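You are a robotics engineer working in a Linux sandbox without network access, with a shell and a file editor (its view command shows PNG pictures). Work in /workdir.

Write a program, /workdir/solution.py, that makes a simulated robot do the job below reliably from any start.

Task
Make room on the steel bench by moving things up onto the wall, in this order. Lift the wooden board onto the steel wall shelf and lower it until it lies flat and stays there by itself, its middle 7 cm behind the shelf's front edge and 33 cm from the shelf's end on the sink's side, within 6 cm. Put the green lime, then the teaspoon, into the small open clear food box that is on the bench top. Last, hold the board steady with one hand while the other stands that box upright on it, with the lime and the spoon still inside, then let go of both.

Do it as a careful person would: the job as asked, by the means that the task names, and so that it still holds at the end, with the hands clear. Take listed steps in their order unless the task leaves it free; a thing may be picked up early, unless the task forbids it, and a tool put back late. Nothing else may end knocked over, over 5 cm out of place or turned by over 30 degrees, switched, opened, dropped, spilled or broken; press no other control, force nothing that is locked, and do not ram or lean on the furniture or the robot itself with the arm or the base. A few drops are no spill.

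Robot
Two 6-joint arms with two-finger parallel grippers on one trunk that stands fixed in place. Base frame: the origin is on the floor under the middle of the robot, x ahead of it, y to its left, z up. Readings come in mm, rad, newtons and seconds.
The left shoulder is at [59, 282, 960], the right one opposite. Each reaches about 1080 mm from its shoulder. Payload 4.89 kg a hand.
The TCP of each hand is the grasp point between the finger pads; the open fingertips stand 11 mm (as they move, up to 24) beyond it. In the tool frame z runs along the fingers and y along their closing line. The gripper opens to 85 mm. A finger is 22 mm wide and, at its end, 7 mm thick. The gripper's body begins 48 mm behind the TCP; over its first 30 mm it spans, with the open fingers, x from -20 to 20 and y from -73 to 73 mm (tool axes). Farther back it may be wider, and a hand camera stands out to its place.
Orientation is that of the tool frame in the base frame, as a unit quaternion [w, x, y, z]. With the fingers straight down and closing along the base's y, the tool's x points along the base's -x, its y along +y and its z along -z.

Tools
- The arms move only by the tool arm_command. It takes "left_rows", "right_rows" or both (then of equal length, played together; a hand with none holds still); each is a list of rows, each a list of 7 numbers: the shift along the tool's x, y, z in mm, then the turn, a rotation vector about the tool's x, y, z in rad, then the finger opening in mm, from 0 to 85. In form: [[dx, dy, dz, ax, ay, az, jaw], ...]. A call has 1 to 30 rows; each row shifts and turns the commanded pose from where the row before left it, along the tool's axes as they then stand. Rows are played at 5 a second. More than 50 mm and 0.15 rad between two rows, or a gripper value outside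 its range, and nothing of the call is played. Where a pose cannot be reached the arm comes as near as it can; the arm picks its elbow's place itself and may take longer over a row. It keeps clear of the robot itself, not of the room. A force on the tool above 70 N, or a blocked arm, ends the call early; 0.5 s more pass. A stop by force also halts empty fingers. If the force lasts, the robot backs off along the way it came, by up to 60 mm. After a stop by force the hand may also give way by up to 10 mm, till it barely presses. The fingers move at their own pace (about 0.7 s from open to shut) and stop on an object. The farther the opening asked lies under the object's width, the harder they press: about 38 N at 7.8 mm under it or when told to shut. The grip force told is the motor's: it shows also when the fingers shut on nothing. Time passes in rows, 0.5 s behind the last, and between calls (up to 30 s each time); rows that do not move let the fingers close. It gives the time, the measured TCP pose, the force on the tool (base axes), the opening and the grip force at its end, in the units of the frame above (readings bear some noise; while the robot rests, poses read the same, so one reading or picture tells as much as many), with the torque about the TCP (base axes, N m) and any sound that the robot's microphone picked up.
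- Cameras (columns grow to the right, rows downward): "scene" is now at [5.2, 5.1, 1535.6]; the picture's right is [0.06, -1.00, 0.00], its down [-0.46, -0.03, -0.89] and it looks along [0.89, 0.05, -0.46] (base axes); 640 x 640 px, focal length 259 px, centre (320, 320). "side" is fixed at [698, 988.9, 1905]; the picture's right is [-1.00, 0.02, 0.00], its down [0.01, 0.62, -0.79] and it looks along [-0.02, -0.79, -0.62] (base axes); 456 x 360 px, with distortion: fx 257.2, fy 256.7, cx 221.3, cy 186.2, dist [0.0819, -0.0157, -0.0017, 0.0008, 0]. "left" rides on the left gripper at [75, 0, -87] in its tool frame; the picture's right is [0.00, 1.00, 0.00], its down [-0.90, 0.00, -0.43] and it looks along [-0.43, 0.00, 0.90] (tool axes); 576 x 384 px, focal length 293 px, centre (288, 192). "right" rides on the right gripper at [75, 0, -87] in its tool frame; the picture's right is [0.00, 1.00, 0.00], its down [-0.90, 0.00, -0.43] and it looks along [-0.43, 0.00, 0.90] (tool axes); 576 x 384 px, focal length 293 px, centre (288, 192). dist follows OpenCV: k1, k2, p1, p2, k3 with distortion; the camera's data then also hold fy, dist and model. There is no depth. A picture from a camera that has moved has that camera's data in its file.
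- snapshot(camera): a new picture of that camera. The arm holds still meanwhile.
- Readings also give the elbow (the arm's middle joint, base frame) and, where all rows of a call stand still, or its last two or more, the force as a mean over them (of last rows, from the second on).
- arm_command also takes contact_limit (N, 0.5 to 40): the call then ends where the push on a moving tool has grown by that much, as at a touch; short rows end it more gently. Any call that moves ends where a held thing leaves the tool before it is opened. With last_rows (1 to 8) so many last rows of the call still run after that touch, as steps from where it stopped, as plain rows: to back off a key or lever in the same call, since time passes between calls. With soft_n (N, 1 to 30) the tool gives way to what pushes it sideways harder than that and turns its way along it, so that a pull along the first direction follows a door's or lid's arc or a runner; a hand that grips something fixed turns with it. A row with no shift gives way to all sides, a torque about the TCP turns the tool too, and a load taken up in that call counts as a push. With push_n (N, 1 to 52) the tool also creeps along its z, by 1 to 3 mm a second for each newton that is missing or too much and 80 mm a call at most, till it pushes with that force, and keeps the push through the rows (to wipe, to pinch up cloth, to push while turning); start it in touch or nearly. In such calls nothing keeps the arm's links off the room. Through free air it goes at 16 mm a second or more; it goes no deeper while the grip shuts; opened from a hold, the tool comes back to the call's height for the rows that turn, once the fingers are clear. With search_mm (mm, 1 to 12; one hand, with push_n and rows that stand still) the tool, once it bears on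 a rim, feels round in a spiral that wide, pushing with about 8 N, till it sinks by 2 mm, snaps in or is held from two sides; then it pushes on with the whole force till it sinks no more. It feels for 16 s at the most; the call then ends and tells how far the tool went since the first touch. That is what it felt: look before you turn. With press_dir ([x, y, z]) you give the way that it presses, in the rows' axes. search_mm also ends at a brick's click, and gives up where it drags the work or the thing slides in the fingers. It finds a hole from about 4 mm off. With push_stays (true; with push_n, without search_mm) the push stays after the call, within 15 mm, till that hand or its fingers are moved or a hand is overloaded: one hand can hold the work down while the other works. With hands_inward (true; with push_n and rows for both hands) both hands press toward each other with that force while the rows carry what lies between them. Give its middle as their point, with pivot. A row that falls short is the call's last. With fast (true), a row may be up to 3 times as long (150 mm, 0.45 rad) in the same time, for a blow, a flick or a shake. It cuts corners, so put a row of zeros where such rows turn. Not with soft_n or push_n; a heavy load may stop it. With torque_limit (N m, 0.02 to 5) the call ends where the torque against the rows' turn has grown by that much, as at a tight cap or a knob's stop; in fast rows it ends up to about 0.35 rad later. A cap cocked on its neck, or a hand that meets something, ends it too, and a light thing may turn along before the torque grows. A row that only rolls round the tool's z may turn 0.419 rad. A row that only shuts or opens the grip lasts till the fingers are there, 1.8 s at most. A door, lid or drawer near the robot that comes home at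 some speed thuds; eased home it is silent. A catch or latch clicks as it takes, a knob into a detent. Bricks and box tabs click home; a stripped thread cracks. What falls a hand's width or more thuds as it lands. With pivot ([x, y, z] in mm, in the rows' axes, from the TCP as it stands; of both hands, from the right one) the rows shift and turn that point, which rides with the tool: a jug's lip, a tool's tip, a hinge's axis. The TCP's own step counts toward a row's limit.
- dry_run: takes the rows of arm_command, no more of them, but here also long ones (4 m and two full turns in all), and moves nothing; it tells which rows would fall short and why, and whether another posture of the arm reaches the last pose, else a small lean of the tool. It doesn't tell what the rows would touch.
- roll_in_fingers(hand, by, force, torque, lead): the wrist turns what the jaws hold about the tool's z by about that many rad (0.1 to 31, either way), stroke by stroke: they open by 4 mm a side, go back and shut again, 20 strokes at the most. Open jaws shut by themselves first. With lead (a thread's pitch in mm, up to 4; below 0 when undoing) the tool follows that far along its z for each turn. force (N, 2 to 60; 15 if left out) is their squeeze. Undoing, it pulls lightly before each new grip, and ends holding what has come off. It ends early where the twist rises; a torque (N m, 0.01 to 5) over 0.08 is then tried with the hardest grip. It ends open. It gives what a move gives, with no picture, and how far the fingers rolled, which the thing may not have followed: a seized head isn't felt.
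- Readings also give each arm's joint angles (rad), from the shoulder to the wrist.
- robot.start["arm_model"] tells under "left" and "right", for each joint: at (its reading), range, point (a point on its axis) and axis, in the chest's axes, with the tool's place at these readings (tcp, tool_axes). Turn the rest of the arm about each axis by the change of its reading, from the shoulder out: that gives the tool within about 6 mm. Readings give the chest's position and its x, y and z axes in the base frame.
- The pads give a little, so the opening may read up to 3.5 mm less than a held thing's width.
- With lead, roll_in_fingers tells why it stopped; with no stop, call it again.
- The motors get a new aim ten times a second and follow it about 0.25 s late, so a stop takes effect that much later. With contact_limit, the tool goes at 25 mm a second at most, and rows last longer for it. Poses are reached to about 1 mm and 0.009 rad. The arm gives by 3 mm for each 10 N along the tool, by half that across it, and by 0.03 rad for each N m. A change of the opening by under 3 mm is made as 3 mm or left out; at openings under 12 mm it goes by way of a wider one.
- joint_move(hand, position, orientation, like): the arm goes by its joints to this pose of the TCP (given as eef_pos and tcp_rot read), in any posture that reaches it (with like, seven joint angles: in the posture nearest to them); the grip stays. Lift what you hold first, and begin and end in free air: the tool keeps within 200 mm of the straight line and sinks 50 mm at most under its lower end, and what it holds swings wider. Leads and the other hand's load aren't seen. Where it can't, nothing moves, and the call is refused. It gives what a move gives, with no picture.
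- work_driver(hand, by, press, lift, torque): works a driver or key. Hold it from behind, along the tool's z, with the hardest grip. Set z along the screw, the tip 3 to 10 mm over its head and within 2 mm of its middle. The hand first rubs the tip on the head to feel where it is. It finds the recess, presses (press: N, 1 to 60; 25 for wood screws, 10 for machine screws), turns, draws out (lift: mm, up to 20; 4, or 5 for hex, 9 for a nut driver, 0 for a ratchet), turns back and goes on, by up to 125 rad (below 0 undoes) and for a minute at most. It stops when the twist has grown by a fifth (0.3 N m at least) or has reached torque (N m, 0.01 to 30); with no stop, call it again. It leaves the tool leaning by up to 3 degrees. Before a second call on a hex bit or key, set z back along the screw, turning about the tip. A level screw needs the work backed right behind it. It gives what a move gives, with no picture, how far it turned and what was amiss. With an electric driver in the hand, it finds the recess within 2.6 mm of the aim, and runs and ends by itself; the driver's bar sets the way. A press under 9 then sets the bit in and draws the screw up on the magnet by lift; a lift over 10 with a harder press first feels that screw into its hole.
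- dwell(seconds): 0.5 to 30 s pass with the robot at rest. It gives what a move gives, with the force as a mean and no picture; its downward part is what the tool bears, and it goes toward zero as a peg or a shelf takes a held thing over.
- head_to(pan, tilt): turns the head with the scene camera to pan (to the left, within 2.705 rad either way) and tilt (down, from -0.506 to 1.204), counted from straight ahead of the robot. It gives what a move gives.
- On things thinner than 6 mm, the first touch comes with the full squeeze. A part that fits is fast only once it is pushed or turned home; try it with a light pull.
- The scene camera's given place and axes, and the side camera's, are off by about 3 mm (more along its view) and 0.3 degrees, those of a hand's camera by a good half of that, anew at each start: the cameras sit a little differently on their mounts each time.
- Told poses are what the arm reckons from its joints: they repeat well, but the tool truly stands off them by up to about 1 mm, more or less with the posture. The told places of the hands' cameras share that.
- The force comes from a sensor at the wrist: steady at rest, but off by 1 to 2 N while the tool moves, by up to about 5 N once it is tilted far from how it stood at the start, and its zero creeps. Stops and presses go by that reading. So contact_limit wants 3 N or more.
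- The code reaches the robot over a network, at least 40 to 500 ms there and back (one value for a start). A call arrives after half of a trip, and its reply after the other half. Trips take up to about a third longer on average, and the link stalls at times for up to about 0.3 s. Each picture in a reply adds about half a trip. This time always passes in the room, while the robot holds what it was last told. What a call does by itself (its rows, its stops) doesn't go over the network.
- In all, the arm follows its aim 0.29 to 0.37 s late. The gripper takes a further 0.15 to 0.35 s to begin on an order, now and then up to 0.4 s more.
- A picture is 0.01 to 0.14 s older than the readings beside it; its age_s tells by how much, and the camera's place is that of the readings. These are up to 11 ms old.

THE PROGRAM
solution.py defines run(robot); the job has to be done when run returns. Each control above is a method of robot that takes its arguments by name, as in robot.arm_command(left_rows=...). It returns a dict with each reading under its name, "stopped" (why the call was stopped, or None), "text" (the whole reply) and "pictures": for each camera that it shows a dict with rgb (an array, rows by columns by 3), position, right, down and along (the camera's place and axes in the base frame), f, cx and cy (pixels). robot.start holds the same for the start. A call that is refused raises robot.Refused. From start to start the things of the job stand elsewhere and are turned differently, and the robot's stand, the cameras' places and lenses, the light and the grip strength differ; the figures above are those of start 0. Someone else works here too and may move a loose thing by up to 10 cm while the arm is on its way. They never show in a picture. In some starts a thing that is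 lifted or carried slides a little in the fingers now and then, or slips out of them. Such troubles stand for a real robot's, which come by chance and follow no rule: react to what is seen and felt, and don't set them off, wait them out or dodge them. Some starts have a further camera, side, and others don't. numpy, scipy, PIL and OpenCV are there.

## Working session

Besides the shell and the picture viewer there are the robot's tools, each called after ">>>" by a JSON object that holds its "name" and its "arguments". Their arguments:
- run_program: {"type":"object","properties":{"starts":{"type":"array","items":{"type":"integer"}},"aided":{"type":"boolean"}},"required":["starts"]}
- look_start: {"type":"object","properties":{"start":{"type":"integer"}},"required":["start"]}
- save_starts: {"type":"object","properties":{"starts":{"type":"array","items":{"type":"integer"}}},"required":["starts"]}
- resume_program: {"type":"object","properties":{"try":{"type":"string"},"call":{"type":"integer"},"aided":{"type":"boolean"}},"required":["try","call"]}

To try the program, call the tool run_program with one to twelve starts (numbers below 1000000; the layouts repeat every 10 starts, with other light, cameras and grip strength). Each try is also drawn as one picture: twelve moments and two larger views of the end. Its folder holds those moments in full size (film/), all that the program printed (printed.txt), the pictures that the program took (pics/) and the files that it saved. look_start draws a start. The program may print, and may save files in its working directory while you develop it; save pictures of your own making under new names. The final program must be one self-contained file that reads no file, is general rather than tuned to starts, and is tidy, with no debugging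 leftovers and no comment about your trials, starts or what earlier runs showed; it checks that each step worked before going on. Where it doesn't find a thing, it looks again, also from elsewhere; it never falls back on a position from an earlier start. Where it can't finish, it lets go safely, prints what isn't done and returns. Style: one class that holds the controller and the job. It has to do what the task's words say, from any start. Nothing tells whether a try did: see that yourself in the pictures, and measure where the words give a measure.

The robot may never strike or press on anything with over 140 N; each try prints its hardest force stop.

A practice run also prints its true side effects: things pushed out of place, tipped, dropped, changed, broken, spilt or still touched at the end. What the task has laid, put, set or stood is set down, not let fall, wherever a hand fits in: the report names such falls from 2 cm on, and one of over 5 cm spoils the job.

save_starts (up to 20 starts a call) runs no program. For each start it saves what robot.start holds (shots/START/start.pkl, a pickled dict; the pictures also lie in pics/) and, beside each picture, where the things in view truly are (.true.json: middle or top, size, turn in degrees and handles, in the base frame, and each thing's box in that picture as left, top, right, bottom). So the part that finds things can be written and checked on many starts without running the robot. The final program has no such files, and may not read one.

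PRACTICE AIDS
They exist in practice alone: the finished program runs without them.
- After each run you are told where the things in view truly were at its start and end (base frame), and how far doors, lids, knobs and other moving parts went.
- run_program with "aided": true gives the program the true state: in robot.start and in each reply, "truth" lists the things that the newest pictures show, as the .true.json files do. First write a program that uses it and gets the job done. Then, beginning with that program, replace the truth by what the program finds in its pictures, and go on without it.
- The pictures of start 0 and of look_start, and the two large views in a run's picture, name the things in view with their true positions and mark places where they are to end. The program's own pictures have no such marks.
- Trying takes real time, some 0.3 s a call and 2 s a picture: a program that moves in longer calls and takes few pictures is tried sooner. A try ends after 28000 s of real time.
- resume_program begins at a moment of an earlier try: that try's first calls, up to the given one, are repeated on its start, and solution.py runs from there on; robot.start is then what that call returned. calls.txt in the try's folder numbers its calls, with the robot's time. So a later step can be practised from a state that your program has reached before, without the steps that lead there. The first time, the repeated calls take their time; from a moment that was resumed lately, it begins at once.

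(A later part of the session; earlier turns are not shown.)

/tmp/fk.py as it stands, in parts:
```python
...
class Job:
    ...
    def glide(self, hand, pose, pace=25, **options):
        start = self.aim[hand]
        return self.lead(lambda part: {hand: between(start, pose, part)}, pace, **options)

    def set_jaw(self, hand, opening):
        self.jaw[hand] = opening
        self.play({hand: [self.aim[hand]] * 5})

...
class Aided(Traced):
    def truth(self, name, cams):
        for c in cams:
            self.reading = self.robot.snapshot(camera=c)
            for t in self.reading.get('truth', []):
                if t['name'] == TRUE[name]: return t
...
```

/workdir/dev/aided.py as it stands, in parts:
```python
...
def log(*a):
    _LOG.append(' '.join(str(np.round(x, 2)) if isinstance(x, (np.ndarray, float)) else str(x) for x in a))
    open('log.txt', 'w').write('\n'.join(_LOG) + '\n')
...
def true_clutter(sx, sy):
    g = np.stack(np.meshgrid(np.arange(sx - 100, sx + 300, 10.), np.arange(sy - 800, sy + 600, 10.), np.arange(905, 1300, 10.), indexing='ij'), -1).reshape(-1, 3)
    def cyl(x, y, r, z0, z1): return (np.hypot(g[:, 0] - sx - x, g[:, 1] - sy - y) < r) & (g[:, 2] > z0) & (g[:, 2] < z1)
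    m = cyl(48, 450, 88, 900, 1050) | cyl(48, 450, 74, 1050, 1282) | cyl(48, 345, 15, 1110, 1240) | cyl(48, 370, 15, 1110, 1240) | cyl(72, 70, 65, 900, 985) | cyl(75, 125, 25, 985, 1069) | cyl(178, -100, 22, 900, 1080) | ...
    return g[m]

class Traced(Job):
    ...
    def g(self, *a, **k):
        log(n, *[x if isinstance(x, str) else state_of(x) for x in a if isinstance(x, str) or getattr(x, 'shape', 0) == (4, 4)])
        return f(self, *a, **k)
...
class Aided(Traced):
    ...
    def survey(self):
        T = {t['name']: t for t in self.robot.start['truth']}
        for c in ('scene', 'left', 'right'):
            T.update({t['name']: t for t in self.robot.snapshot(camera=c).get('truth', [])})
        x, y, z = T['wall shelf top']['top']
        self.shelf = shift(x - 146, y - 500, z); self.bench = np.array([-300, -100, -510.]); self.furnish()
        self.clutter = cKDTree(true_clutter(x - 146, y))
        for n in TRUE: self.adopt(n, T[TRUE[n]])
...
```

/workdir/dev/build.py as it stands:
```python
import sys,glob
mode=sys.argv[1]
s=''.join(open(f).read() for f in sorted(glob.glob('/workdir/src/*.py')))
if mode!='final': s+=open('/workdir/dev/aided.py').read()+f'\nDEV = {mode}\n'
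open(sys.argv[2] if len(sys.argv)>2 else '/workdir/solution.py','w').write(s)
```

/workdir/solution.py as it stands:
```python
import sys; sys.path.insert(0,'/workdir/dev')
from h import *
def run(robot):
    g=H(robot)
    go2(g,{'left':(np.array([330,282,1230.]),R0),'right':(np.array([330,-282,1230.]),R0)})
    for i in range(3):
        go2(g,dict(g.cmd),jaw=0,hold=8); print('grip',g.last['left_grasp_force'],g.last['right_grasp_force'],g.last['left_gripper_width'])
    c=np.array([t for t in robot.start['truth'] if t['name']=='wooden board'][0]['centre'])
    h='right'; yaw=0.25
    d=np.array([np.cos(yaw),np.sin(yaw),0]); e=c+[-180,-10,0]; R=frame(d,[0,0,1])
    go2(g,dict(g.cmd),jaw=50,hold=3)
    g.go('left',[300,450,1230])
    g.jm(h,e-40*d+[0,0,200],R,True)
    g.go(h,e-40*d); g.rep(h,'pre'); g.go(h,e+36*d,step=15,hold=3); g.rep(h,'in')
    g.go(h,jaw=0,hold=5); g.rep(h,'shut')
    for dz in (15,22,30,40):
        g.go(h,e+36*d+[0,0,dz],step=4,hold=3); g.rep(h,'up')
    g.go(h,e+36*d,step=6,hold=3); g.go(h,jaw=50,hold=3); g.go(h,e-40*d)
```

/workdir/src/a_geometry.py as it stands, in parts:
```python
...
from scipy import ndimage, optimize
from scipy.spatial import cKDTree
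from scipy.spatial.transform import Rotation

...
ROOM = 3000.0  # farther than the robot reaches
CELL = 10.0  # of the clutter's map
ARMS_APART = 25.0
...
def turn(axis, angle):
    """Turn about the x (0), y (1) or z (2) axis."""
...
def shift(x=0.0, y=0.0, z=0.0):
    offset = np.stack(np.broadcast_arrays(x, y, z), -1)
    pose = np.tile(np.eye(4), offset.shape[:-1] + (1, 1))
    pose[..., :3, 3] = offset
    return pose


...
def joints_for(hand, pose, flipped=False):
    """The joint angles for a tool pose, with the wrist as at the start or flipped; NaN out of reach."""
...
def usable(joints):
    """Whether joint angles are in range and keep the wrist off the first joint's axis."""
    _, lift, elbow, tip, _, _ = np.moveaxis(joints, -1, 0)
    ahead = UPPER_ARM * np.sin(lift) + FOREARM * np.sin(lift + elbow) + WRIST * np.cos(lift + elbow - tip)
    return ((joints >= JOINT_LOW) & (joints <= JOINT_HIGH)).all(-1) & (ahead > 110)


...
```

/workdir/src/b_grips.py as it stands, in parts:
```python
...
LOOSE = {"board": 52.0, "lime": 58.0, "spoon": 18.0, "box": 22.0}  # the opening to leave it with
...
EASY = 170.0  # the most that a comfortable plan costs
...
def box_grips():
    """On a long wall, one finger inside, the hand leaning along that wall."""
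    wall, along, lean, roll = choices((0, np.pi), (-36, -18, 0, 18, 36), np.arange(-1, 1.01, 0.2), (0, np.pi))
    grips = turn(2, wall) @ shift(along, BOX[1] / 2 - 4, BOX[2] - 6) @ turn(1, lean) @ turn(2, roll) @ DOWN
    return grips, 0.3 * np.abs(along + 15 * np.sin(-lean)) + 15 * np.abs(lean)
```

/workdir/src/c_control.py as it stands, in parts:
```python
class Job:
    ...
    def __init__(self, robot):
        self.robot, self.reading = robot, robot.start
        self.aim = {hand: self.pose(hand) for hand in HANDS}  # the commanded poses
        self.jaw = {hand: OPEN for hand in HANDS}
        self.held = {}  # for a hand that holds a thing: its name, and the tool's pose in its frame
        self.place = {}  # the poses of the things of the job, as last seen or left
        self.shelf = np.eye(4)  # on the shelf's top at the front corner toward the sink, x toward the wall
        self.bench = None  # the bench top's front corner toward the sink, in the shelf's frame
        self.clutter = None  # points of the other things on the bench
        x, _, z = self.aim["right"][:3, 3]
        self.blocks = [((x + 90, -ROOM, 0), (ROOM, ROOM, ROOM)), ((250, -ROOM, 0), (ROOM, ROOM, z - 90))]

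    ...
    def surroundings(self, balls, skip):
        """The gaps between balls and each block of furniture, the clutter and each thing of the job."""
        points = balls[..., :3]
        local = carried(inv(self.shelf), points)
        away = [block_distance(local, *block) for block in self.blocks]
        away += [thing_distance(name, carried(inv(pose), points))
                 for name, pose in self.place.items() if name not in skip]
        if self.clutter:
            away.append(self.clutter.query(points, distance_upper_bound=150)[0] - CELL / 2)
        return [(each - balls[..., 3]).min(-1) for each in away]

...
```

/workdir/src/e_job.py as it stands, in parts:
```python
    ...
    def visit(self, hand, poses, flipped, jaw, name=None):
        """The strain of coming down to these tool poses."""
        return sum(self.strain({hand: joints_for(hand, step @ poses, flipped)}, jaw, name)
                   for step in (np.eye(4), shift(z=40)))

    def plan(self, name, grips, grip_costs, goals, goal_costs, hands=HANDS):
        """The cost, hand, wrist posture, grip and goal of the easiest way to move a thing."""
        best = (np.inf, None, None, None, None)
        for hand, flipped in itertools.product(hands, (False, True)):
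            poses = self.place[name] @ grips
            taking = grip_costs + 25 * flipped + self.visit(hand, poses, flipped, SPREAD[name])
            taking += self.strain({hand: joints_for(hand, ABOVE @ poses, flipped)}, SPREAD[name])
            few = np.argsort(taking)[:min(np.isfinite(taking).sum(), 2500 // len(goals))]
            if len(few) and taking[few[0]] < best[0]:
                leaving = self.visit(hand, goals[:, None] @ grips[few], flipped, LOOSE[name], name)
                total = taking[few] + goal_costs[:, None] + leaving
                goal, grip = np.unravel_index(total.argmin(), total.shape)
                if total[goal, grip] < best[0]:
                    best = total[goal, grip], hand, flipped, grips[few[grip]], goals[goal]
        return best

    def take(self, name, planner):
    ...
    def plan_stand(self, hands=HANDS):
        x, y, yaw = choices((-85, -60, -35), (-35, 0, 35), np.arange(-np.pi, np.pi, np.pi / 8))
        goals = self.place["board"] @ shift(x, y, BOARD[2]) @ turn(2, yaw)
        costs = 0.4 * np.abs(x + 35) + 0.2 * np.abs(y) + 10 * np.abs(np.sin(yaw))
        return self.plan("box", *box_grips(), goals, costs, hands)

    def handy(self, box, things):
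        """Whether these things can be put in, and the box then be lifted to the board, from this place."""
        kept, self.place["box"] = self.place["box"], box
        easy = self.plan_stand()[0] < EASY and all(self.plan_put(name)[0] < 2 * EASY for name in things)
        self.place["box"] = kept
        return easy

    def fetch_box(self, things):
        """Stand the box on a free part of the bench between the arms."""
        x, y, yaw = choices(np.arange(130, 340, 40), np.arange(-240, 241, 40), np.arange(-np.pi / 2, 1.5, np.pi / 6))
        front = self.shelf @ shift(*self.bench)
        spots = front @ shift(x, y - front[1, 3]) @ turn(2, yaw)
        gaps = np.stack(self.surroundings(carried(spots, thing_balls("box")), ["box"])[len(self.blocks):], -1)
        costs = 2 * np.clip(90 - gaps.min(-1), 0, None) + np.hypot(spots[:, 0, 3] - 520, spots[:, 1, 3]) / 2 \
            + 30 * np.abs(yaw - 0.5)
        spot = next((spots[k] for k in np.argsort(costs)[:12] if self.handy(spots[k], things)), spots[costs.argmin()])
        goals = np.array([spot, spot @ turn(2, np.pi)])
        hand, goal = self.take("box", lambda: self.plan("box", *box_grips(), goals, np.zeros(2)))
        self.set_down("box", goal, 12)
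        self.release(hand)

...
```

```bash
cd /workdir; python - <<'E'
s=open('/workdir/src/c_control.py').read()
s=s.replace('''        if self.clutter:
            away.append(self.clutter.query(points, distance_upper_bound=150)[0] - CELL / 2)
''','''        if self.clutter is not None:
            cells = np.moveaxis(local - self.bench - MAP_CORNER, -1, 0) / CELL
            away.append(ndimage.map_coordinates(self.clutter, cells, order=1, mode="nearest"))
''').replace("# points of the other things on the bench","# for each cell of the map, how far the nearest of the other things is")
open('/workdir/src/c_control.py','w').write(s)
s=open('/workdir/src/a_geometry.py').read()
s=s.replace("CELL = 10.0  # of the clutter's map","CELL, MAP_CORNER, MAP_CELLS = 10.0, np.array([-60.0, -200.0, 5.0]), (66, 146, 56)  # the map of the bench's clutter")
s=s.replace("from scipy.spatial import cKDTree\n","")
open('/workdir/src/a_geometry.py','w').write(s)
s=open('/workdir/dev/aided.py').read()
s=s.replace("g = np.stack(np.meshgrid(np.arange(sx - 100, sx + 300, 10.), np.arange(sy - 800, sy + 600, 10.), np.arange(905, 1300, 10.), indexing='ij'), -1).reshape(-1, 3)","g = np.indices(MAP_CELLS).reshape(3, -1).T * CELL + MAP_CORNER + [sx - 300, sy - 600, 900]")
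s=s.replace("    return g[m]","    return ndimage.distance_transform_edt(~m.reshape(MAP_CELLS)) * CELL - CELL / 2").replace("cKDTree(true_clutter(x - 146, y))","true_clutter(x - 146, y)")
open('/workdir/dev/aided.py','w').write(s)
E
for n in 0 1 3 4; do echo == $n; grep -v "^   t" /tmp/fake/log$n.txt | sed -n '/^release right/,$p' | cut -c1-190 | grep -v "^close\|^take\|^release\|^carry\|^feel"; done; grep JUMP /tmp/fake/log2.txt
```

```text
== 0
 plan box inf None None cpu 0.63
fetch_box
 plan box inf None None cpu 0.56
 plan box inf None None cpu 0.56
 plan box inf None None cpu 0.58
 plan box inf None None cpu 0.63
 plan box inf None None cpu 0.7
 plan box inf None None cpu 0.65
 plan box inf None None cpu 0.7
 plan box inf None None cpu 0.74
 plan box inf None None cpu 0.75
 plan box inf None None cpu 0.71
 plan box inf None None cpu 0.69
 plan box inf None None cpu 0.65
 plan box 17.88 right False grip [ 0. 41. 55.] z [ 0.  0. -1.] x [ 1. -0.  0.] goal [680.     0.   900.    -2.62   0.  ] cpu 0.86
set_down box [680.     0.   900.    -2.62   0.  ]
put_in_box lime
 plan lime 53.69 right False grip [ 0.  0. 29.] z [-0.  0. -1.] x [ 1. -0. -0.] goal [690.39   6.   903.    -1.05   0.  ] cpu 1.67
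set_down lime [690.39   6.   903.    -1.05   0.  ]
put_in_box spoon
 plan spoon 162.21 left False grip [ 4.51  0.   25.76] z [ 0.15  0.   -0.99] x [ 0.99 -0.    0.15] goal [677.19  -1.62 951.27  -2.62  -0.7 ] cpu 2.39
set_down spoon [677.19  -1.62 951.27  -2.62  -0.7 ]
stand_box
 plan box inf None None cpu 0.6
== 1
 plan box inf None None cpu 1.17
fetch_box
 plan box inf None None cpu 0.84
 plan box inf None None cpu 0.93
 plan box inf None None cpu 0.9
 plan box inf None None cpu 1.22
 plan box inf None None cpu 0.91
 plan box inf None None cpu 1.14
 plan box inf None None cpu 1.29
 plan box inf None None cpu 0.91
 plan box inf None None cpu 1.04
 plan box inf None None cpu 0.93
 plan box inf None None cpu 0.86
 plan box inf None None cpu 1.2
 plan box 17.88 left False grip [ -0. -41.  55.] z [-0.  0. -1.] x [ 1. -0. -0.] goal [510.   -40.   900.     0.52   0.  ] cpu 1.43
set_down box [510.   -40.   900.     0.52   0.  ]
put_in_box lime
 plan lime 53.69 right False grip [ 0.  0. 29.] z [-0.  0. -1.] x [ 1. -0. -0.] goal [520.39 -34.   903.     2.09   0.  ] cpu 2.67
set_down lime [520.39 -34.   903.     2.09   0.  ]
put_in_box spoon
 plan spoon 162.21 left False grip [ 4.51  0.   25.76] z [ 0.15  0.   -0.99] x [-0.99  0.   -0.15] goal [507.19 -41.62 951.27  -2.62  -0.7 ] cpu 3.17
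set_down spoon [507.19 -41.62 951.27  -2.62  -0.7 ]
stand_box
 plan box 56.66 right False grip [-36.  41.  55.] z [ 0.72  0.   -0.7 ] x [-0.7   0.   -0.72] goal [ 635. -100. 1432.   -0.   -0.] cpu 1.0
 pinch left False [-150.61  -48.69   11.  ] z [ 0.99 -0.12  0.  ] x [-0.12 -0.99  0.  ]
pinch left [-150.61  -48.69   11.     -1.7     0.  ]
 plan box 88.13 right False grip [-36. -41.  55.] z [ 0.84 -0.   -0.54] x [-0.54  0.   -0.84] goal [ 635.   -100.   1432.      1.18   -0.  ] cpu 0.37
set_down box [ 635.   -100.   1432.      1.18   -0.  ]
== 3
 plan box 31.37 right False grip [18. 41. 55.] z [-0.72  0.   -0.7 ] x [ 0.7  -0.   -0.72] goal [ 635.    -50.   1432.     -3.14   -0.  ] cpu 0.58
 plan lime 53.69 left False grip [ 0.  0. 29.] z [ 0.  0. -1.] x [-1.  0. -0.] goal [336.92 438.82 903.    -2.97   0.  ] cpu 0.9
 plan spoon 112.48 left False grip [-11.49   0.    25.76] z [ 0.15  0.   -0.99] x [-0.99  0.   -0.15] goal [337.88 433.32 926.65  -1.4   -0.4 ] cpu 2.7
put_in_box lime
 plan lime 53.69 left False grip [ 0.  0. 29.] z [ 0.  0. -1.] x [-1.  0. -0.] goal [336.92 438.82 903.    -2.97   0.  ] cpu 0.96
set_down lime [336.92 438.82 903.    -2.97   0.  ]
put_in_box spoon
 plan spoon 162.21 left False grip [ 4.51  0.   25.76] z [ 0.15  0.   -0.99] x [ 0.99 -0.    0.15] goal [339.56 423.81 951.27  -1.4   -0.7 ] cpu 3.17
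set_down spoon [339.56 423.81 951.27  -1.4   -0.7 ]
stand_box
 plan box 56.66 right False grip [36. 41. 55.] z [-0.72  0.   -0.7 ] x [ 0.7  -0.   -0.72] goal [ 635.    -50.   1432.     -3.14   -0.  ] cpu 0.76
 pinch left False [-149.   75.   11.] z [1. 0. 0.] x [ 0.  1. -0.]
pinch left [-149.     75.     11.      1.57   -0.  ]
 plan box 68.63 right False grip [36. 41. 55.] z [-0.84  0.   -0.54] x [-0.54  0.    0.84] goal [ 635.    -50.   1432.     -3.14   -0.  ] cpu 0.36
set_down box [ 635.    -50.   1432.     -3.14   -0.  ]
== 4
 plan box 31.37 right False grip [-18. -41.  55.] z [ 0.72 -0.   -0.7 ] x [-0.7   0.   -0.72] goal [ 635. -100. 1432.   -0.   -0.] cpu 0.74
 plan lime 65.41 right False grip [ 0.  0. 29.] z [-0.3   0.   -0.96] x [-0.96  0.    0.3 ] goal [545.02 371.37 903.    -1.52   0.  ] cpu 0.82
 plan spoon 112.48 left False grip [-11.49   0.    25.76] z [ 0.15  0.   -0.99] x [ 0.99 -0.    0.15] goal [563.41 372.34 926.65  -3.09  -0.4 ] cpu 2.69
put_in_box lime
 plan lime 65.41 right False grip [ 0.  0. 29.] z [-0.3   0.   -0.96] x [-0.96  0.    0.3 ] goal [545.02 371.37 903.    -1.52   0.  ] cpu 0.86
set_down lime [545.02 371.37 903.    -1.52   0.  ]
put_in_box spoon
 plan spoon 188.26 left False grip [-21.2    0.    26.51] z [ 0.56  0.   -0.83] x [-0.83  0.   -0.56] goal [554.71 371.88 948.33   0.05  -0.55] cpu 2.82
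set_down spoon [554.71 371.88 948.33   0.05  -0.55]
stand_box
 plan box 75.57 right False grip [ 36. -41.  55.] z [ 0.72 -0.   -0.7 ] x [ 0.7  -0.    0.72] goal [ 635. -100. 1432.   -0.   -0.] cpu 0.72
 pinch left False [-149.   75.   11.] z [1. 0. 0.] x [ 0.  1. -0.]
pinch left [-149.     75.     11.      1.57   -0.  ]
 plan box 174.41 right False grip [ 36. -41.  55.] z [ 0.84 -0.   -0.54] x [ 0.54 -0.    0.84] goal [ 635.   -100.   1432.     -0.39   -0.  ] cpu 0.18
JUMP right [ 0.15 -0.27  2.15  1.79 -0.    1.24] [ 0.11 -0.27  2.03  1.28  0.08  0.79]
JUMP right [ 0.2  -0.25  2.07  1.33 -0.08  0.91] [ 0.15 -0.27  2.15  1.79 -0.    1.24]
```

```bash
cd /workdir; python - <<'E'
s=open('/workdir/src/e_job.py').read()
a=s.index("            few = np.argsort(taking)"); b=s.index("        return best\n")
s=s[:a]+'''            start, end = joints_for(hand, poses, flipped), joints_for(hand, goals[:, None] @ grips, flipped)
            turning = 4 * (end[..., 5] - start[:, 5]) ** 2
            least = taking + goal_costs[:, None] + np.where(usable(end), np.nan_to_num(turning), np.inf)
            for batch in np.array_split(np.argsort(least, None), 1 + least.size // 400):
                goal, grip = np.unravel_index(batch, least.shape)
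                if not least[goal[0], grip[0]] < 0.8 * best[0]:
                    break
                total = least[goal, grip] + self.visit(hand, goals[goal] @ grips[grip], flipped, LOOSE[name], name)
                k = total.argmin()
                if total[k] < best[0]:
                    best = total[k], hand, flipped, grips[grip[k]], goals[goal[k]]
'''+s[b:]
s=s.replace('''        easy = self.plan_stand()[0] < EASY and all(''','''        easy = abs(box[1, 3]) < 130 and self.plan_stand()[0] < EASY and all(''')
s=s.replace("np.arange(-240, 241, 40)","np.arange(-120, 121, 40)")
open('/workdir/src/e_job.py','w').write(s)
s=open('/workdir/src/b_grips.py').read()
s=s.replace("np.arange(-1, 1.01, 0.2), (0, np.pi))\n    grips = turn(2, wall)","np.arange(-1.2, 1.21, 0.15), (0, np.pi))\n    grips = turn(2, wall)")
open('/workdir/src/b_grips.py','w').write(s)
E
export OMP_NUM_THREADS=1; python dev/build.py Aided
(mkdir -p /tmp/f2; python dev/fake.py 0 1 2 3 4 > /tmp/o1.txt &  sleep 3; python dev/fake.py 5 6 7 8 9 > /tmp/o2.txt; wait) 2>&1 | tail -5; cat /tmp/o1.txt /tmp/o2.txt
```

```text
0 FAIL no hand can lift the box to the board clock 212.2 cpu 24.0  jumps 0 missed 0
1 ok clock 309.7 cpu 34.3  jumps 0 missed 0
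2 ok clock 341.8 cpu 31.3 fetch jumps 2 missed 0
3 FAIL no hand can take the box where it has to go clock 259.7 cpu 8.7 fetch jumps 0 missed 0
4 ok clock 354.3 cpu 19.1 fetch jumps 0 missed 0
5 ok clock 346.4 cpu 29.4 fetch jumps 0 missed 0
6 FAIL no hand can take the box where it has to go clock 272.3 cpu 20.0 fetch jumps 0 missed 0
7 ok clock 356.1 cpu 33.7 fetch jumps 0 missed 0
8 ok clock 340.2 cpu 15.2 fetch jumps 0 missed 0
9 FAIL there is no way to carry the box clock 293.0 cpu 28.0 fetch jumps 0 missed 0
```

>>> {"name": "run_program", "arguments": {"starts": [106], "aided": true}}

```text
start 106: the program ran to its end; ended at 173 s after 51 calls; force stops 0; side effects: none; picture: runs/008_start106/film.png
truly, at the start (base frame, mm): wooden board middle [510.0, -117.0, 911.0], turned 180.0 degrees; wall shelf top top [846.0, 70.0, 1410.0], turned -90.0 degrees; lime middle [498.0, -439.0, 923.0], turned 140.0 degrees; food box middle [475.0, 281.0, 930.0], turned 64.0 degrees; teaspoon middle [515.0, 486.0, 907.0], turned 11.0 degrees; board top [510.0, -117.0, 922.0], turned 180.0 degrees; blender lid middle [748.0, 520.0, 1262.0], turned -90.0 degrees; blender jug middle [748.0, 495.0, 1153.0], turned -90.0 degrees; chilli jar middle [798.0, 260.0, 1460.0], turned -69.0 degrees; paprika jar middle [798.0, 330.0, 1460.0], turned -76.0 degrees; blender speed dial middle [655.0, 520.0, 985.0], turned to 0.0 degrees (shut 0.0, open 120.0); pestle middle [775.0, 174.0, 994.0], turned -94.0 degrees; oregano jar middle [798.0, 400.0, 1460.0], turned -83.0 degrees; lid middle [798.0, 260.0, 1504.0], turned -69.0 degrees; lid middle [798.0, 330.0, 1504.0], turned -76.0 degrees; cumin jar middle [798.0, 470.0, 1460.0], turned -90.0 degrees
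truly, at the end (base frame, mm): wooden board middle [771.0, -98.0, 1421.0], turned -178.0 degrees; wall shelf top top [846.0, 70.0, 1410.0], turned -90.0 degrees; lime middle [498.0, -439.0, 923.0], turned 140.0 degrees; food box middle [484.0, 224.0, 930.0], turned 65.0 degrees; teaspoon middle [515.0, 486.0, 907.0], turned 11.0 degrees; board top [771.0, -98.0, 1432.0], turned -178.0 degrees; blender speed dial middle [655.0, 520.0, 985.0], turned to 0.0 degrees (shut 0.0, open 120.0); pestle middle [775.0, 174.0, 994.0], turned -94.0 degrees; blender jug middle [748.0, 495.0, 1153.0], turned -90.0 degrees; mortar middle [772.0, 140.0, 945.0], turned -120.0 degrees; blender middle [748.0, 520.0, 975.0], turned -90.0 degrees; blender lid middle [748.0, 520.0, 1262.0], turned -90.0 degrees
truly, parts that move: blender speed dial turns from 0 (shut) to 120 (open) degrees: 0 at the start, 0 to 0 on the way, 0 at the end
^^^^^^^^^^^^^^^^^^^^^^^^^^^^^^^^^^^^^^^^^^^^^^^^^^
  File "solution.py", line 820, in g
    return f(self, *a, **k)
  File "solution.py", line 595, in take
    raise RuntimeError(f"the fingers met something on their way to the {name}")
RuntimeError: the fingers met something on their way to the box
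```

```bash
cd /workdir; cut -c1-330 runs/008_start106/log.txt | sed 's/right/R/g; s/left/L/g; s/\. / /g; s/  */ /g' | head -90
```

```text
 t4.2 n16 L p[ 357 513 1242.] q[-0.75 -0.45 1.65 1.2 1.57 -0 ] F[0.6, 0.0, 0.2] M[0.02, 0.07, 0.01] w85.2 g0.0
 t8.3 n16 R p[ 357 -513 1243.] q[-0.75 -0.45 1.65 1.2 1.57 -0.01] F[0.3, 0.4, 0.0] M[-0.06, 0.04, -0.01] w85.2 g0.1
 truth board [510.0, -117.0, 911.0] 180.0 0 [900.0, 922.0]
 truth lime [498.0, -439.0, 923.0] 140.0 0 [900.0, 946.0]
 truth box [475.0, 281.0, 930.0] 64.0 0 [900.0, 961.0]
 truth spoon [515.0, 486.0, 907.0] 11.0 0 [900.0, 914.0]
lift_board
 pinch R True [-149 -75 11.] z [1 0 0.] x [ 0 1 -0.]
 pinch L True [ 16.98 103.07 11 ] z [ 0.48 -0.88 0 ] x [-0.88 -0.48 0 ]
pinch R [-149 -75 11 1.57 -0 ]
 t13.1 n5 R p[ 357 -513 1243.] q[-0.75 -0.45 1.65 1.2 1.57 0 ] F[0.4, 0.2, 0.1] M[-0.05, 0.05, -0.01] w52.3 g0.1
 t35.5 n80 R p[ 270 -118 940.] q[ 1.08 0.23 2.7 1.65 -2.4 -1.37] F[4.9, -1.4, -6.4] M[0.12, -0.9, 0.43] w52.3 g0.0
 t38.1 n8 R p[ 296 -192 911.] q[ 0.97 0.13 2.68 1.24 -2.54 -1.57] F[3.6, -0.8, -5.8] M[-0.05, -0.72, 0.18] w52.3 g0.1
 t39.4 n2 R p[ 296 -192 910.] q[ 0.97 0.13 2.68 1.24 -2.54 -1.57] F[3.7, -0.7, -5.9] M[-0.05, -0.73, 0.17] w52.3 g0.1
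 truth board [510.0, -117.0, 911.0] 180.0 0 [900.0, 922.0]
 t41.1 n2 R p[ 296 -192 911.] q[ 0.97 0.13 2.68 1.24 -2.54 -1.57] F[3.4, -0.8, -5.8] M[-0.05, -0.72, 0.18] w52.3 g0.0
 t44.8 n10 R p[ 361 -191 910.] q[ 0.72 0.15 2.65 1.23 -2.28 -1.57] F[3.3, -0.6, -5.9] M[-0.06, -0.75, 0.15] w52.1 g0.0
close R board
 t47.4 n5 R p[ 360 -191 911.] q[ 0.72 0.15 2.65 1.24 -2.28 -1.57] F[2.5, -0.3, -4.2] M[-0.16, -0.79, 0.0] w22.1 g32.5
 t55.6 n32 R p[ 427 -192 1100.] q[ 0.44 -0.18 1.9 -0.51 -1.92 -1.31] F[0.3, -0.9, -11.6] M[-0.08, 0.13, 0.12] w22.1 g33.2
pinch L [ 16.98 103.07 11 -2.64 0 ]
 t58.1 n5 L p[ 357 513 1242.] q[-0.75 -0.45 1.65 1.2 1.57 -0 ] F[0.1, 0.3, -0.2] M[-0.05, 0.01, 0.01] w52.3 g0.1
 t64.2 n23 L p[ 563 354 1104.] q[-0.66 -0.03 1.99 1.17 0.38 -0.22] F[2.9, -1.3, 0.2] M[0.04, 0.0, -0.29] w52.3 g0.1
 t69.1 n20 L p[ 539 43 1022.] q[ 0.08 0.26 1.84 -0.02 -0.56 -1.48] F[3.0, -1.1, 0.8] M[0.13, 0.05, -0.29] w52.3 g0.1
 t70.4 n2 L p[ 539 43 1022.] q[ 0.08 0.26 1.84 -0.02 -0.56 -1.48] F[3.0, -1.0, 0.6] M[0.1, 0.03, -0.29] w52.3 g0.1
 t71.7 n2 L p[ 539 43 1022.] q[ 0.08 0.26 1.84 -0.02 -0.56 -1.48] F[3.0, -1.1, 0.6] M[0.1, 0.03, -0.29] w52.3 g0.1
 t75.5 n10 L p[ 564 -14 1004.] q[ 0.2 0.36 1.73 0.06 -0.67 -1.38] F[3.1, -1.3, -0.3] M[0.01, -0.01, -0.31] w52.3 g0.0
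close L board
 t78.0 n5 L p[ 564 -14 1002.] q[ 0.2 0.37 1.73 0.06 -0.68 -1.38] F[2.2, -1.9, -0.5] M[0.06, 0.09, -0.37] w22.1 g32.5
 t80.3 n7 R p[ 413 -192 1135.] q[ 0.46 -0.21 1.84 -0.61 -1.94 -1.28] F[3.3, -0.2, -8.6] M[0.18, 0.09, -0.1] w22.1 g32.5 | L p[ 548 -14 1038.] q[ 0.21 0.3 1.72 -0.02 -0.69 -1.38] F[2.5, -1.6, -8.9] M[0.48, 0.06, -0.32] w22.1 g32.8
carry board [ 495 -100 1440 0 0.]
 t87.6 n22 R p[ 340 -177 1425.] q[ 0.84 -0.32 1.42 -0.58 -2.4 -1.49] F[4.9, -1.9, -12.1] M[0.06, -0.56, 0.08] w22.1 g33.1 | L p[ 502 3 1413.] q[ 0.21 -0 1.22 -0.41 -0.71 -1.54] F[2.7, -0.8, -8.1] M[0.23, 0.41, -0.53] w22.1 g32.9
 t89.3 n4 R p[ 346 -175 1451.] q[ 0.83 -0.32 1.39 -0.5 -2.41 -1.57] F[4.7, -2.1, -11.2] M[0.12, -0.81, -0.01] w22.1 g33.1 | L p[ 512 3 1451.] q[ 0.2 0.04 1.1 -0.44 -0.69 -1.57] F[3.4, -0.9, -9.2] M[0.46, 0.27, -0.55] w22.1 g32.7
 t92.8 n13 R p[ 496 -174 1446.] q[ 0.46 -0.17 1.31 -0.43 -2.03 -1.57] F[3.3, -1.1, -10.7] M[0.11, -0.6, 0.21] w22.1 g32.5 | L p[ 662 3 1446.] q[ 0.14 0.41 0.65 -0.51 -0.64 -1.57] F[3.4, -2.0, -9.3] M[0.32, 0.23, -0.24] w22.1 g32.4
 t97.9 n29 SHORT stopped in row 22 (L hand): the force on the tool changed by as much as was asked; the commanded pose now lies on the row's line, as far along as the tool got R p[ 495 -175 1420.] q[ 0.46 -0.2 1.4 -0.36 -2.03 -1.58] F[2.2, -1.6, -10.8] M[-0.01, -0.81, 0.39] w22.1 g32.4 | L p[ 662 3 1420.] 
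release L
 t101.7 n5 L p[ 661 3 1419.] q[ 0.14 0.36 0.78 -0.42 -0.65 -1.57] F[3.8, -2.3, 0.3] M[0.02, -0.12, -0.28] w51.6 g0.0
 t103.8 n6 L p[ 631 60 1419.] q[ 0.03 0.22 0.97 -0.37 -0.53 -1.57] F[3.4, -1.7, -0.1] M[-0.03, -0.17, -0.29] w51.6 g0.0
slide_board R
 t107.5 n14 R p[ 620 -174 1426.] q[ 0.32 0.04 1.15 -0.4 -1.88 -1.56] F[2.3, -1.6, -13.6] M[-0.06, -0.6, 0.4] w22.1 g32.9
 t109.8 n7 SHORT stopped in row 7 (R hand): the force on the tool changed by as much as was asked; the commanded pose now lies on the row's line, as far along as the tool got R p[ 621 -174 1421.] q[ 0.32 0.03 1.18 -0.36 -1.89 -1.57] F[3.1, -0.5, -10.8] M[-0.04, -0.65, 0.06] w22.1 g32.8
release R
 t112.2 n5 R p[ 621 -174 1421.] q[ 0.32 0.03 1.18 -0.36 -1.89 -1.57] F[3.7, -0.9, -5.8] M[-0.06, -0.74, 0.19] w51.6 g0.1
 t114.3 n6 R p[ 556 -175 1422.] q[ 0.38 -0.09 1.3 -0.37 -1.95 -1.57] F[4.1, -1.2, -6.3] M[-0.03, -0.8, 0.24] w51.6 g0.1
 t119.0 n48 SHORT L p[ 541 120 1436.] q[-0.17 0.14 1.03 -0.35 -0 -1.51] F[3.5, -2.6, -0.1] M[-0.02, -0.14, -0.39] w51.6 g0.1
 SWING MISSED [ 0.03 0.22 0.97 -0.37 -0.53 -1.57] [-0.75 -0.45 1.65 1.2 1.57 0 ] [-0.17 0.14 1.03 -0.35 -0 -1.51]
 t128.8 n40 L p[ 358 512 1240.] q[-0.74 -0.45 1.66 1.21 1.57 0 ] F[1.0, -0.2, -0.3] M[0.05, 0.11, 0.02] w51.6 g0.1
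 t133.4 n6 R p[ 506 -120 1461.] q[ 0.41 -0.18 1.34 -0.31 -1.73 -1.35] F[5.4, -1.6, -6.2] M[0.14, -0.83, 0.49] w51.6 g0.0
 t148.9 n64 R p[ 355 -513 1243.] q[-0.75 -0.45 1.65 1.2 1.57 -0 ] F[0.4, 0.6, 0.3] M[-0.1, 0.05, -0.01] w51.6 g0.1
fetch_box
 plan box 34.21 R False grip [-18 -41 55.] z [ 0.78 -0 -0.62] x [-0.62 0 -0.78] goal [ 735.11 -99.17 1431.52 0 -0.01] cpu 1.23
 plan lime 59.62 R False grip [ 0 0 29.] z [-0 0 -1.] x [ 1 -0 -0.] goal [519.61 -6 903 -1.05 0 ] cpu 0.47
 plan spoon 118.18 L False grip [-11.49 0 25.76] z [ 0.15 0 -0.99] x [-0.99 0 -0.15] goal [523.99 0.22 926.65 0.32 -0.4 ] cpu 0.35
take box
 plan box 17.9 L False grip [ 0 41 55.] z [ 0 0 -1.] x [ 1 -0 0.] goal [530 0 900 0.52 0 ] cpu 0.5
 t152.9 n2 R p[ 355 -513 1243.] q[-0.75 -0.45 1.65 1.2 1.57 -0 ] F[0.4, 0.2, 0.1] M[-0.05, 0.05, -0.01] w51.6 g0.1
 t155.2 n5 L p[ 358 512 1240.] q[-0.74 -0.45 1.66 1.21 1.57 0 ] F[0.8, 0.0, 0.1] M[0.01, 0.11, 0.01] w29.5 g0.1
 t163.8 n34 L p[ 439 296 1044.] q[-0.03 -0.26 2.05 1.79 1.57 -2.06] F[0.8, 0.1, 0.0] M[0.0, 0.09, 0.02] w29.5 g0.1
 t165.2 n2 L p[ 439 296 1044.] q[-0.03 -0.26 2.05 1.79 1.57 -2.06] F[1.0, 0.1, 0.0] M[-0.01, 0.13, 0.01] w29.5 g0.1
 truth box [475.0, 281.0, 930.0] 64.0 0 [900.0, 961.0]
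 t167.2 n4 L p[ 439 296 1009.] q[-0.03 -0.23 2.12 1.89 1.57 -2.06] F[0.8, -0.4, -0.1] M[0.05, 0.1, 0.02] w29.5 g0.2
 t169.9 n8 SHORT stopped in row 6 (L hand): the force on the tool changed by as much as was asked; the commanded pose now lies on the row's line, as far along as the tool got L p[440 295 977.] q[-0.03 -0.2 2.18 1.99 1.56 -2.06] F[-0.1, -0.4, 2.4] M[0.03, 0.04, 0.0] w29.5 g0.0
 t172.4 n8 L p[ 440 295 1067.] q[-0.03 -0.27 2 1.73 1.56 -2.06] F[0.7, -0.4, -0.4] M[0.07, 0.09, 0.0] w29.5 g0.0
Traceback (most recent call last):
 File "solution.py", line 852, in run
 try: DEV(robot).run()
 ~~~~~~~~~~~~~~^^
 File "solution.py", line 768, in run
 self.fetch_box(("lime", "spoon"))
 ~~~~~~~~~~~~~~^^^^^^^^^^^^^^^^^^^
 File "solution.py", line 820, in g
 return f(self, *a, **k)
 File "solution.py", line 742, in fetch_box
 hand, goal = self.take("box", lambda: self.plan("box", *box_grips(), goals, np.zeros(2)))
 ~~~~~~~~~^^^^^^^^^^^^^^^^^^^^^^^^^^^^^^^^^^^^^^^^^^^^^^^^^^^^^^^^^^^^^^^^^^^
 File "solution.py", line 820, in g
 return f(self, *a, **k)
 File "solution.py", line 595, in take
 raise RuntimeError(f"the fingers met something on their way to the {name}")
RuntimeError: the fingers met something on their way to the box
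```

View /workdir/runs/008_start106/film.png

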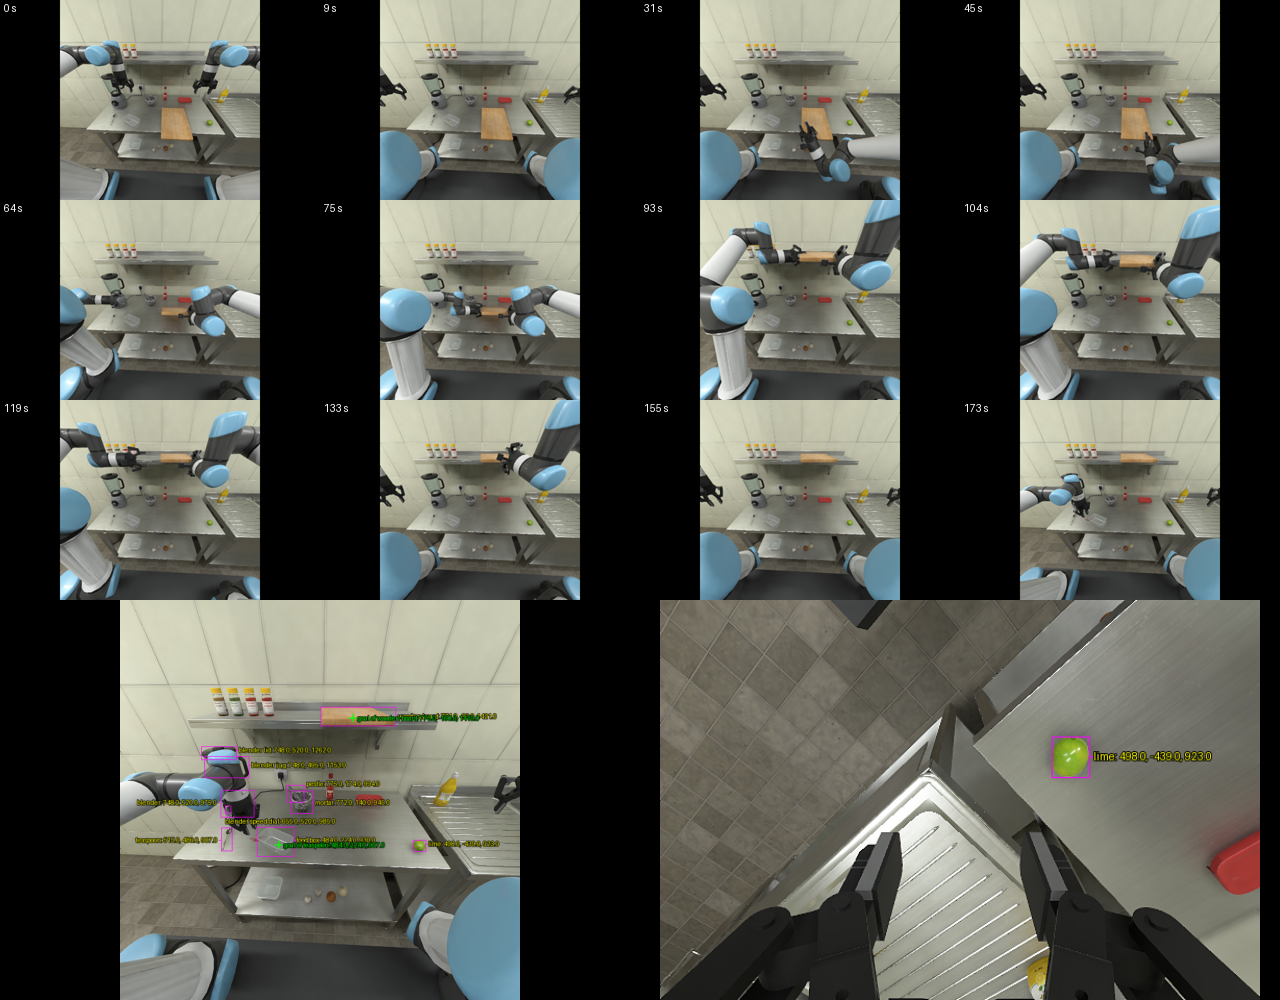

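```bash
cd /workdir; ls runs/008_start106/pics runs/008_start106/film; tail -8 runs/008_start106/calls.txt | cut -c1-250; cat runs/008_start106/printed.txt | head
```

```text
runs/008_start106/film:
00_0s.png
01_9s.png
02_31s.png
03_45s.png
04_64s.png
05_75s.png
06_93s.png
07_104s.png
08_119s.png
09_133s.png
10_155s.png
11_173s.png

runs/008_start106/pics:
000_left.json
000_left.png
000_right.json
000_right.png
000_scene.json
000_scene.png
000_side.json
000_side.png
004_scene.json
004_scene.png
005_left.json
005_left.png
006_right.json
006_right.png
016_right.json
016_right.png
068_left.json
068_left.png
44 155.2 s arm_command
45 162.2 s arm_command
46 163.8 s arm_command
47 165.2 s arm_command
48 165.4 s snapshot
49 167.2 s arm_command
50 169.9 s arm_command
51 172.4 s arm_command
^^^^^^^^^^^^^^^^^^^^^^^^^^^^^^^^^^^^^^^^^^^^^^^^^^
  File "solution.py", line 820, in g
    return f(self, *a, **k)
  File "solution.py", line 595, in take
    raise RuntimeError(f"the fingers met something on their way to the {name}")
RuntimeError: the fingers met something on their way to the box
```

View /workdir/runs/008_start106/pics/068_left.png

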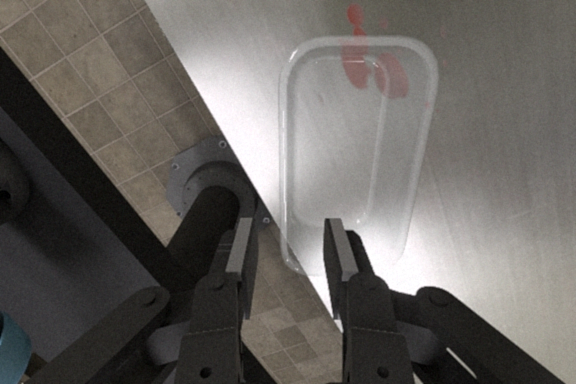

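```bash
cd /workdir; python dev/build.py Exp; cat >> solution.py <<'E'
E
python - <<'E'
s=open('/workdir/solution.py').read()
s=s.replace("\nDEV = Exp\n",'''
class Exp(Aided):
    def run(self):
        h='left'; self.jaw[h]=30
        def tr():
            t=self.truth('box',[h]); log(t['centre'],t['yaw'],t['tilt'])
        tr()
        for dz in (35,15,5,5,5,5,5,5,5,5):
            self.glide(h,shift(z=-dz)@self.aim[h],5,contact_limit=10); tr()
        self.set_jaw(h,0); tr()
        self.glide(h,shift(z=40)@self.aim[h],8); tr()
DEV = Exp
''')
open('/workdir/solution.py','w').write(s)
E
```

```text
(no output)
```

>>> {"name": "resume_program", "arguments": {"try": "008_start106", "call": 48, "aided": true}}

```text
start 106: the program ran to its end; ended at 194 s after 25 calls; force stops 0; side effects: none; picture: runs/009_start106/film.png
truly, at the start (base frame, mm): wooden board middle [510.0, -117.0, 911.0], turned 180.0 degrees; wall shelf top top [846.0, 70.0, 1410.0], turned -90.0 degrees; lime middle [498.0, -439.0, 923.0], turned 140.0 degrees; food box middle [475.0, 281.0, 930.0], turned 64.0 degrees; teaspoon middle [515.0, 486.0, 907.0], turned 11.0 degrees; board top [510.0, -117.0, 922.0], turned 180.0 degrees; blender lid middle [748.0, 520.0, 1262.0], turned -90.0 degrees; blender jug middle [748.0, 495.0, 1153.0], turned -90.0 degrees; chilli jar middle [798.0, 260.0, 1460.0], turned -69.0 degrees; paprika jar middle [798.0, 330.0, 1460.0], turned -76.0 degrees; blender speed dial middle [655.0, 520.0, 985.0], turned to 0.0 degrees (shut 0.0, open 120.0); pestle middle [775.0, 174.0, 994.0], turned -94.0 degrees; oregano jar middle [798.0, 400.0, 1460.0], turned -83.0 degrees; lid middle [798.0, 260.0, 1504.0], turned -69.0 degrees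; lid middle [798.0, 330.0, 1504.0], turned -76.0 degrees; cumin jar middle [798.0, 470.0, 1460.0], turned -90.0 degrees
truly, at the end (base frame, mm): wooden board middle [771.0, -98.0, 1421.0], turned -178.0 degrees; wall shelf top top [846.0, 70.0, 1410.0], turned -90.0 degrees; lime middle [498.0, -439.0, 923.0], turned 140.0 degrees; food box middle [484.0, 224.0, 930.0], turned 66.0 degrees; teaspoon middle [515.0, 486.0, 907.0], turned 11.0 degrees; board top [771.0, -98.0, 1432.0], turned -178.0 degrees; pestle middle [775.0, 174.0, 994.0], turned -94.0 degrees; mortar middle [772.0, 140.0, 945.0], turned -120.0 degrees; blender middle [748.0, 520.0, 975.0], turned -90.0 degrees; blender jug middle [748.0, 495.0, 1153.0], turned -90.0 degrees; blender lid middle [748.0, 520.0, 1262.0], turned -90.0 degrees
truly, parts that move: blender speed dial turns from 0 (shut) to 120 (open) degrees: 0 at the start, 0 to 0 on the way, 0 at the end
```

```bash
cd /workdir; cat > dev/lg <<'E'
#!/bin/bash
# compact view of a run's log
sed 's/right/R/g; s/left/L/g; s/\. / /g; s/  */ /g; s/: the force on the tool changed.*as the tool got/ CONTACT/; s/ q\[[^]]*\]//g' "$@" | cut -c1-260
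E
chmod +x dev/lg; dev/lg $(ls -d runs/009*)/log.txt
```

```text
[475.0, 281.0, 930.0] 64.0 0
 t169.2 n12 L p[ 440 296 1009.] F[1.0, -0.7, -0.3] M[0.11, 0.13, 0.03] w29.5 g0.1
[483.0, 224.0, 930.0] 66.0 0
 t171.8 n6 L p[440 296 994.] F[0.5, -0.3, 0.2] M[0.04, 0.06, 0.02] w29.5 g0.2
[483.0, 224.0, 930.0] 66.0 0
 t173.7 n3 L p[440 296 989.] F[0.5, -0.7, 0.0] M[0.12, 0.05, 0.05] w29.5 g0.0
[483.0, 224.0, 930.0] 66.0 0
 t175.5 n3 L p[440 296 984.] F[0.4, -0.3, 0.2] M[0.05, 0.05, 0.03] w29.5 g0.0
[483.0, 224.0, 930.0] 66.0 0
 t177.4 n3 L p[440 296 979.] F[0.1, -0.3, 0.4] M[0.07, 0.01, 0.03] w29.5 g0.0
[483.0, 224.0, 930.0] 66.0 0
 t179.3 n3 L p[440 296 977.] F[-1.4, 0.2, 7.7] M[0.01, -0.09, 0.03] w29.5 g0.1
[483.0, 224.0, 930.0] 66.0 0
 t181.6 n3 SHORT stopped in row 3 (L hand) CONTACT L p[441 296 977.] F[0.5, -0.6, 3.5] M[0.01, 0.02, 0.01] w30.0 g0.0
[484.0, 224.0, 930.0] 65.0 0
 t183.7 n3 SHORT stopped in row 3 (L hand) CONTACT L p[440 296 977.] F[0.9, -0.7, 1.1] M[0.0, 0.09, 0.0] w30.0 g0.2
[484.0, 224.0, 930.0] 65.0 0
 t185.6 n3 SHORT stopped in row 3 (L hand) CONTACT L p[440 296 977.] F[0.9, -0.2, 0.9] M[-0.01, 0.06, 0.0] w30.0 g0.0
[484.0, 224.0, 930.0] 65.0 0
 t187.6 n3 SHORT stopped in row 3 (L hand) CONTACT L p[440 296 977.] F[0.9, -0.7, 0.5] M[0.06, 0.07, 0.01] w29.5 g0.3
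[484.0, 224.0, 930.0] 66.0 0
 t190.3 n5 L p[440 296 977.] F[0.3, -0.3, -0.3] M[0.05, 0.03, 0.02] w0.0 g26.5
[484.0, 224.0, 930.0] 66.0 0
 t193.4 n9 L p[ 440 296 1017.] F[0.3, 0.1, -0.4] M[-0.01, 0.05, 0.0] w0.0 g26.5
[484.0, 224.0, 930.0] 66.0 0
```

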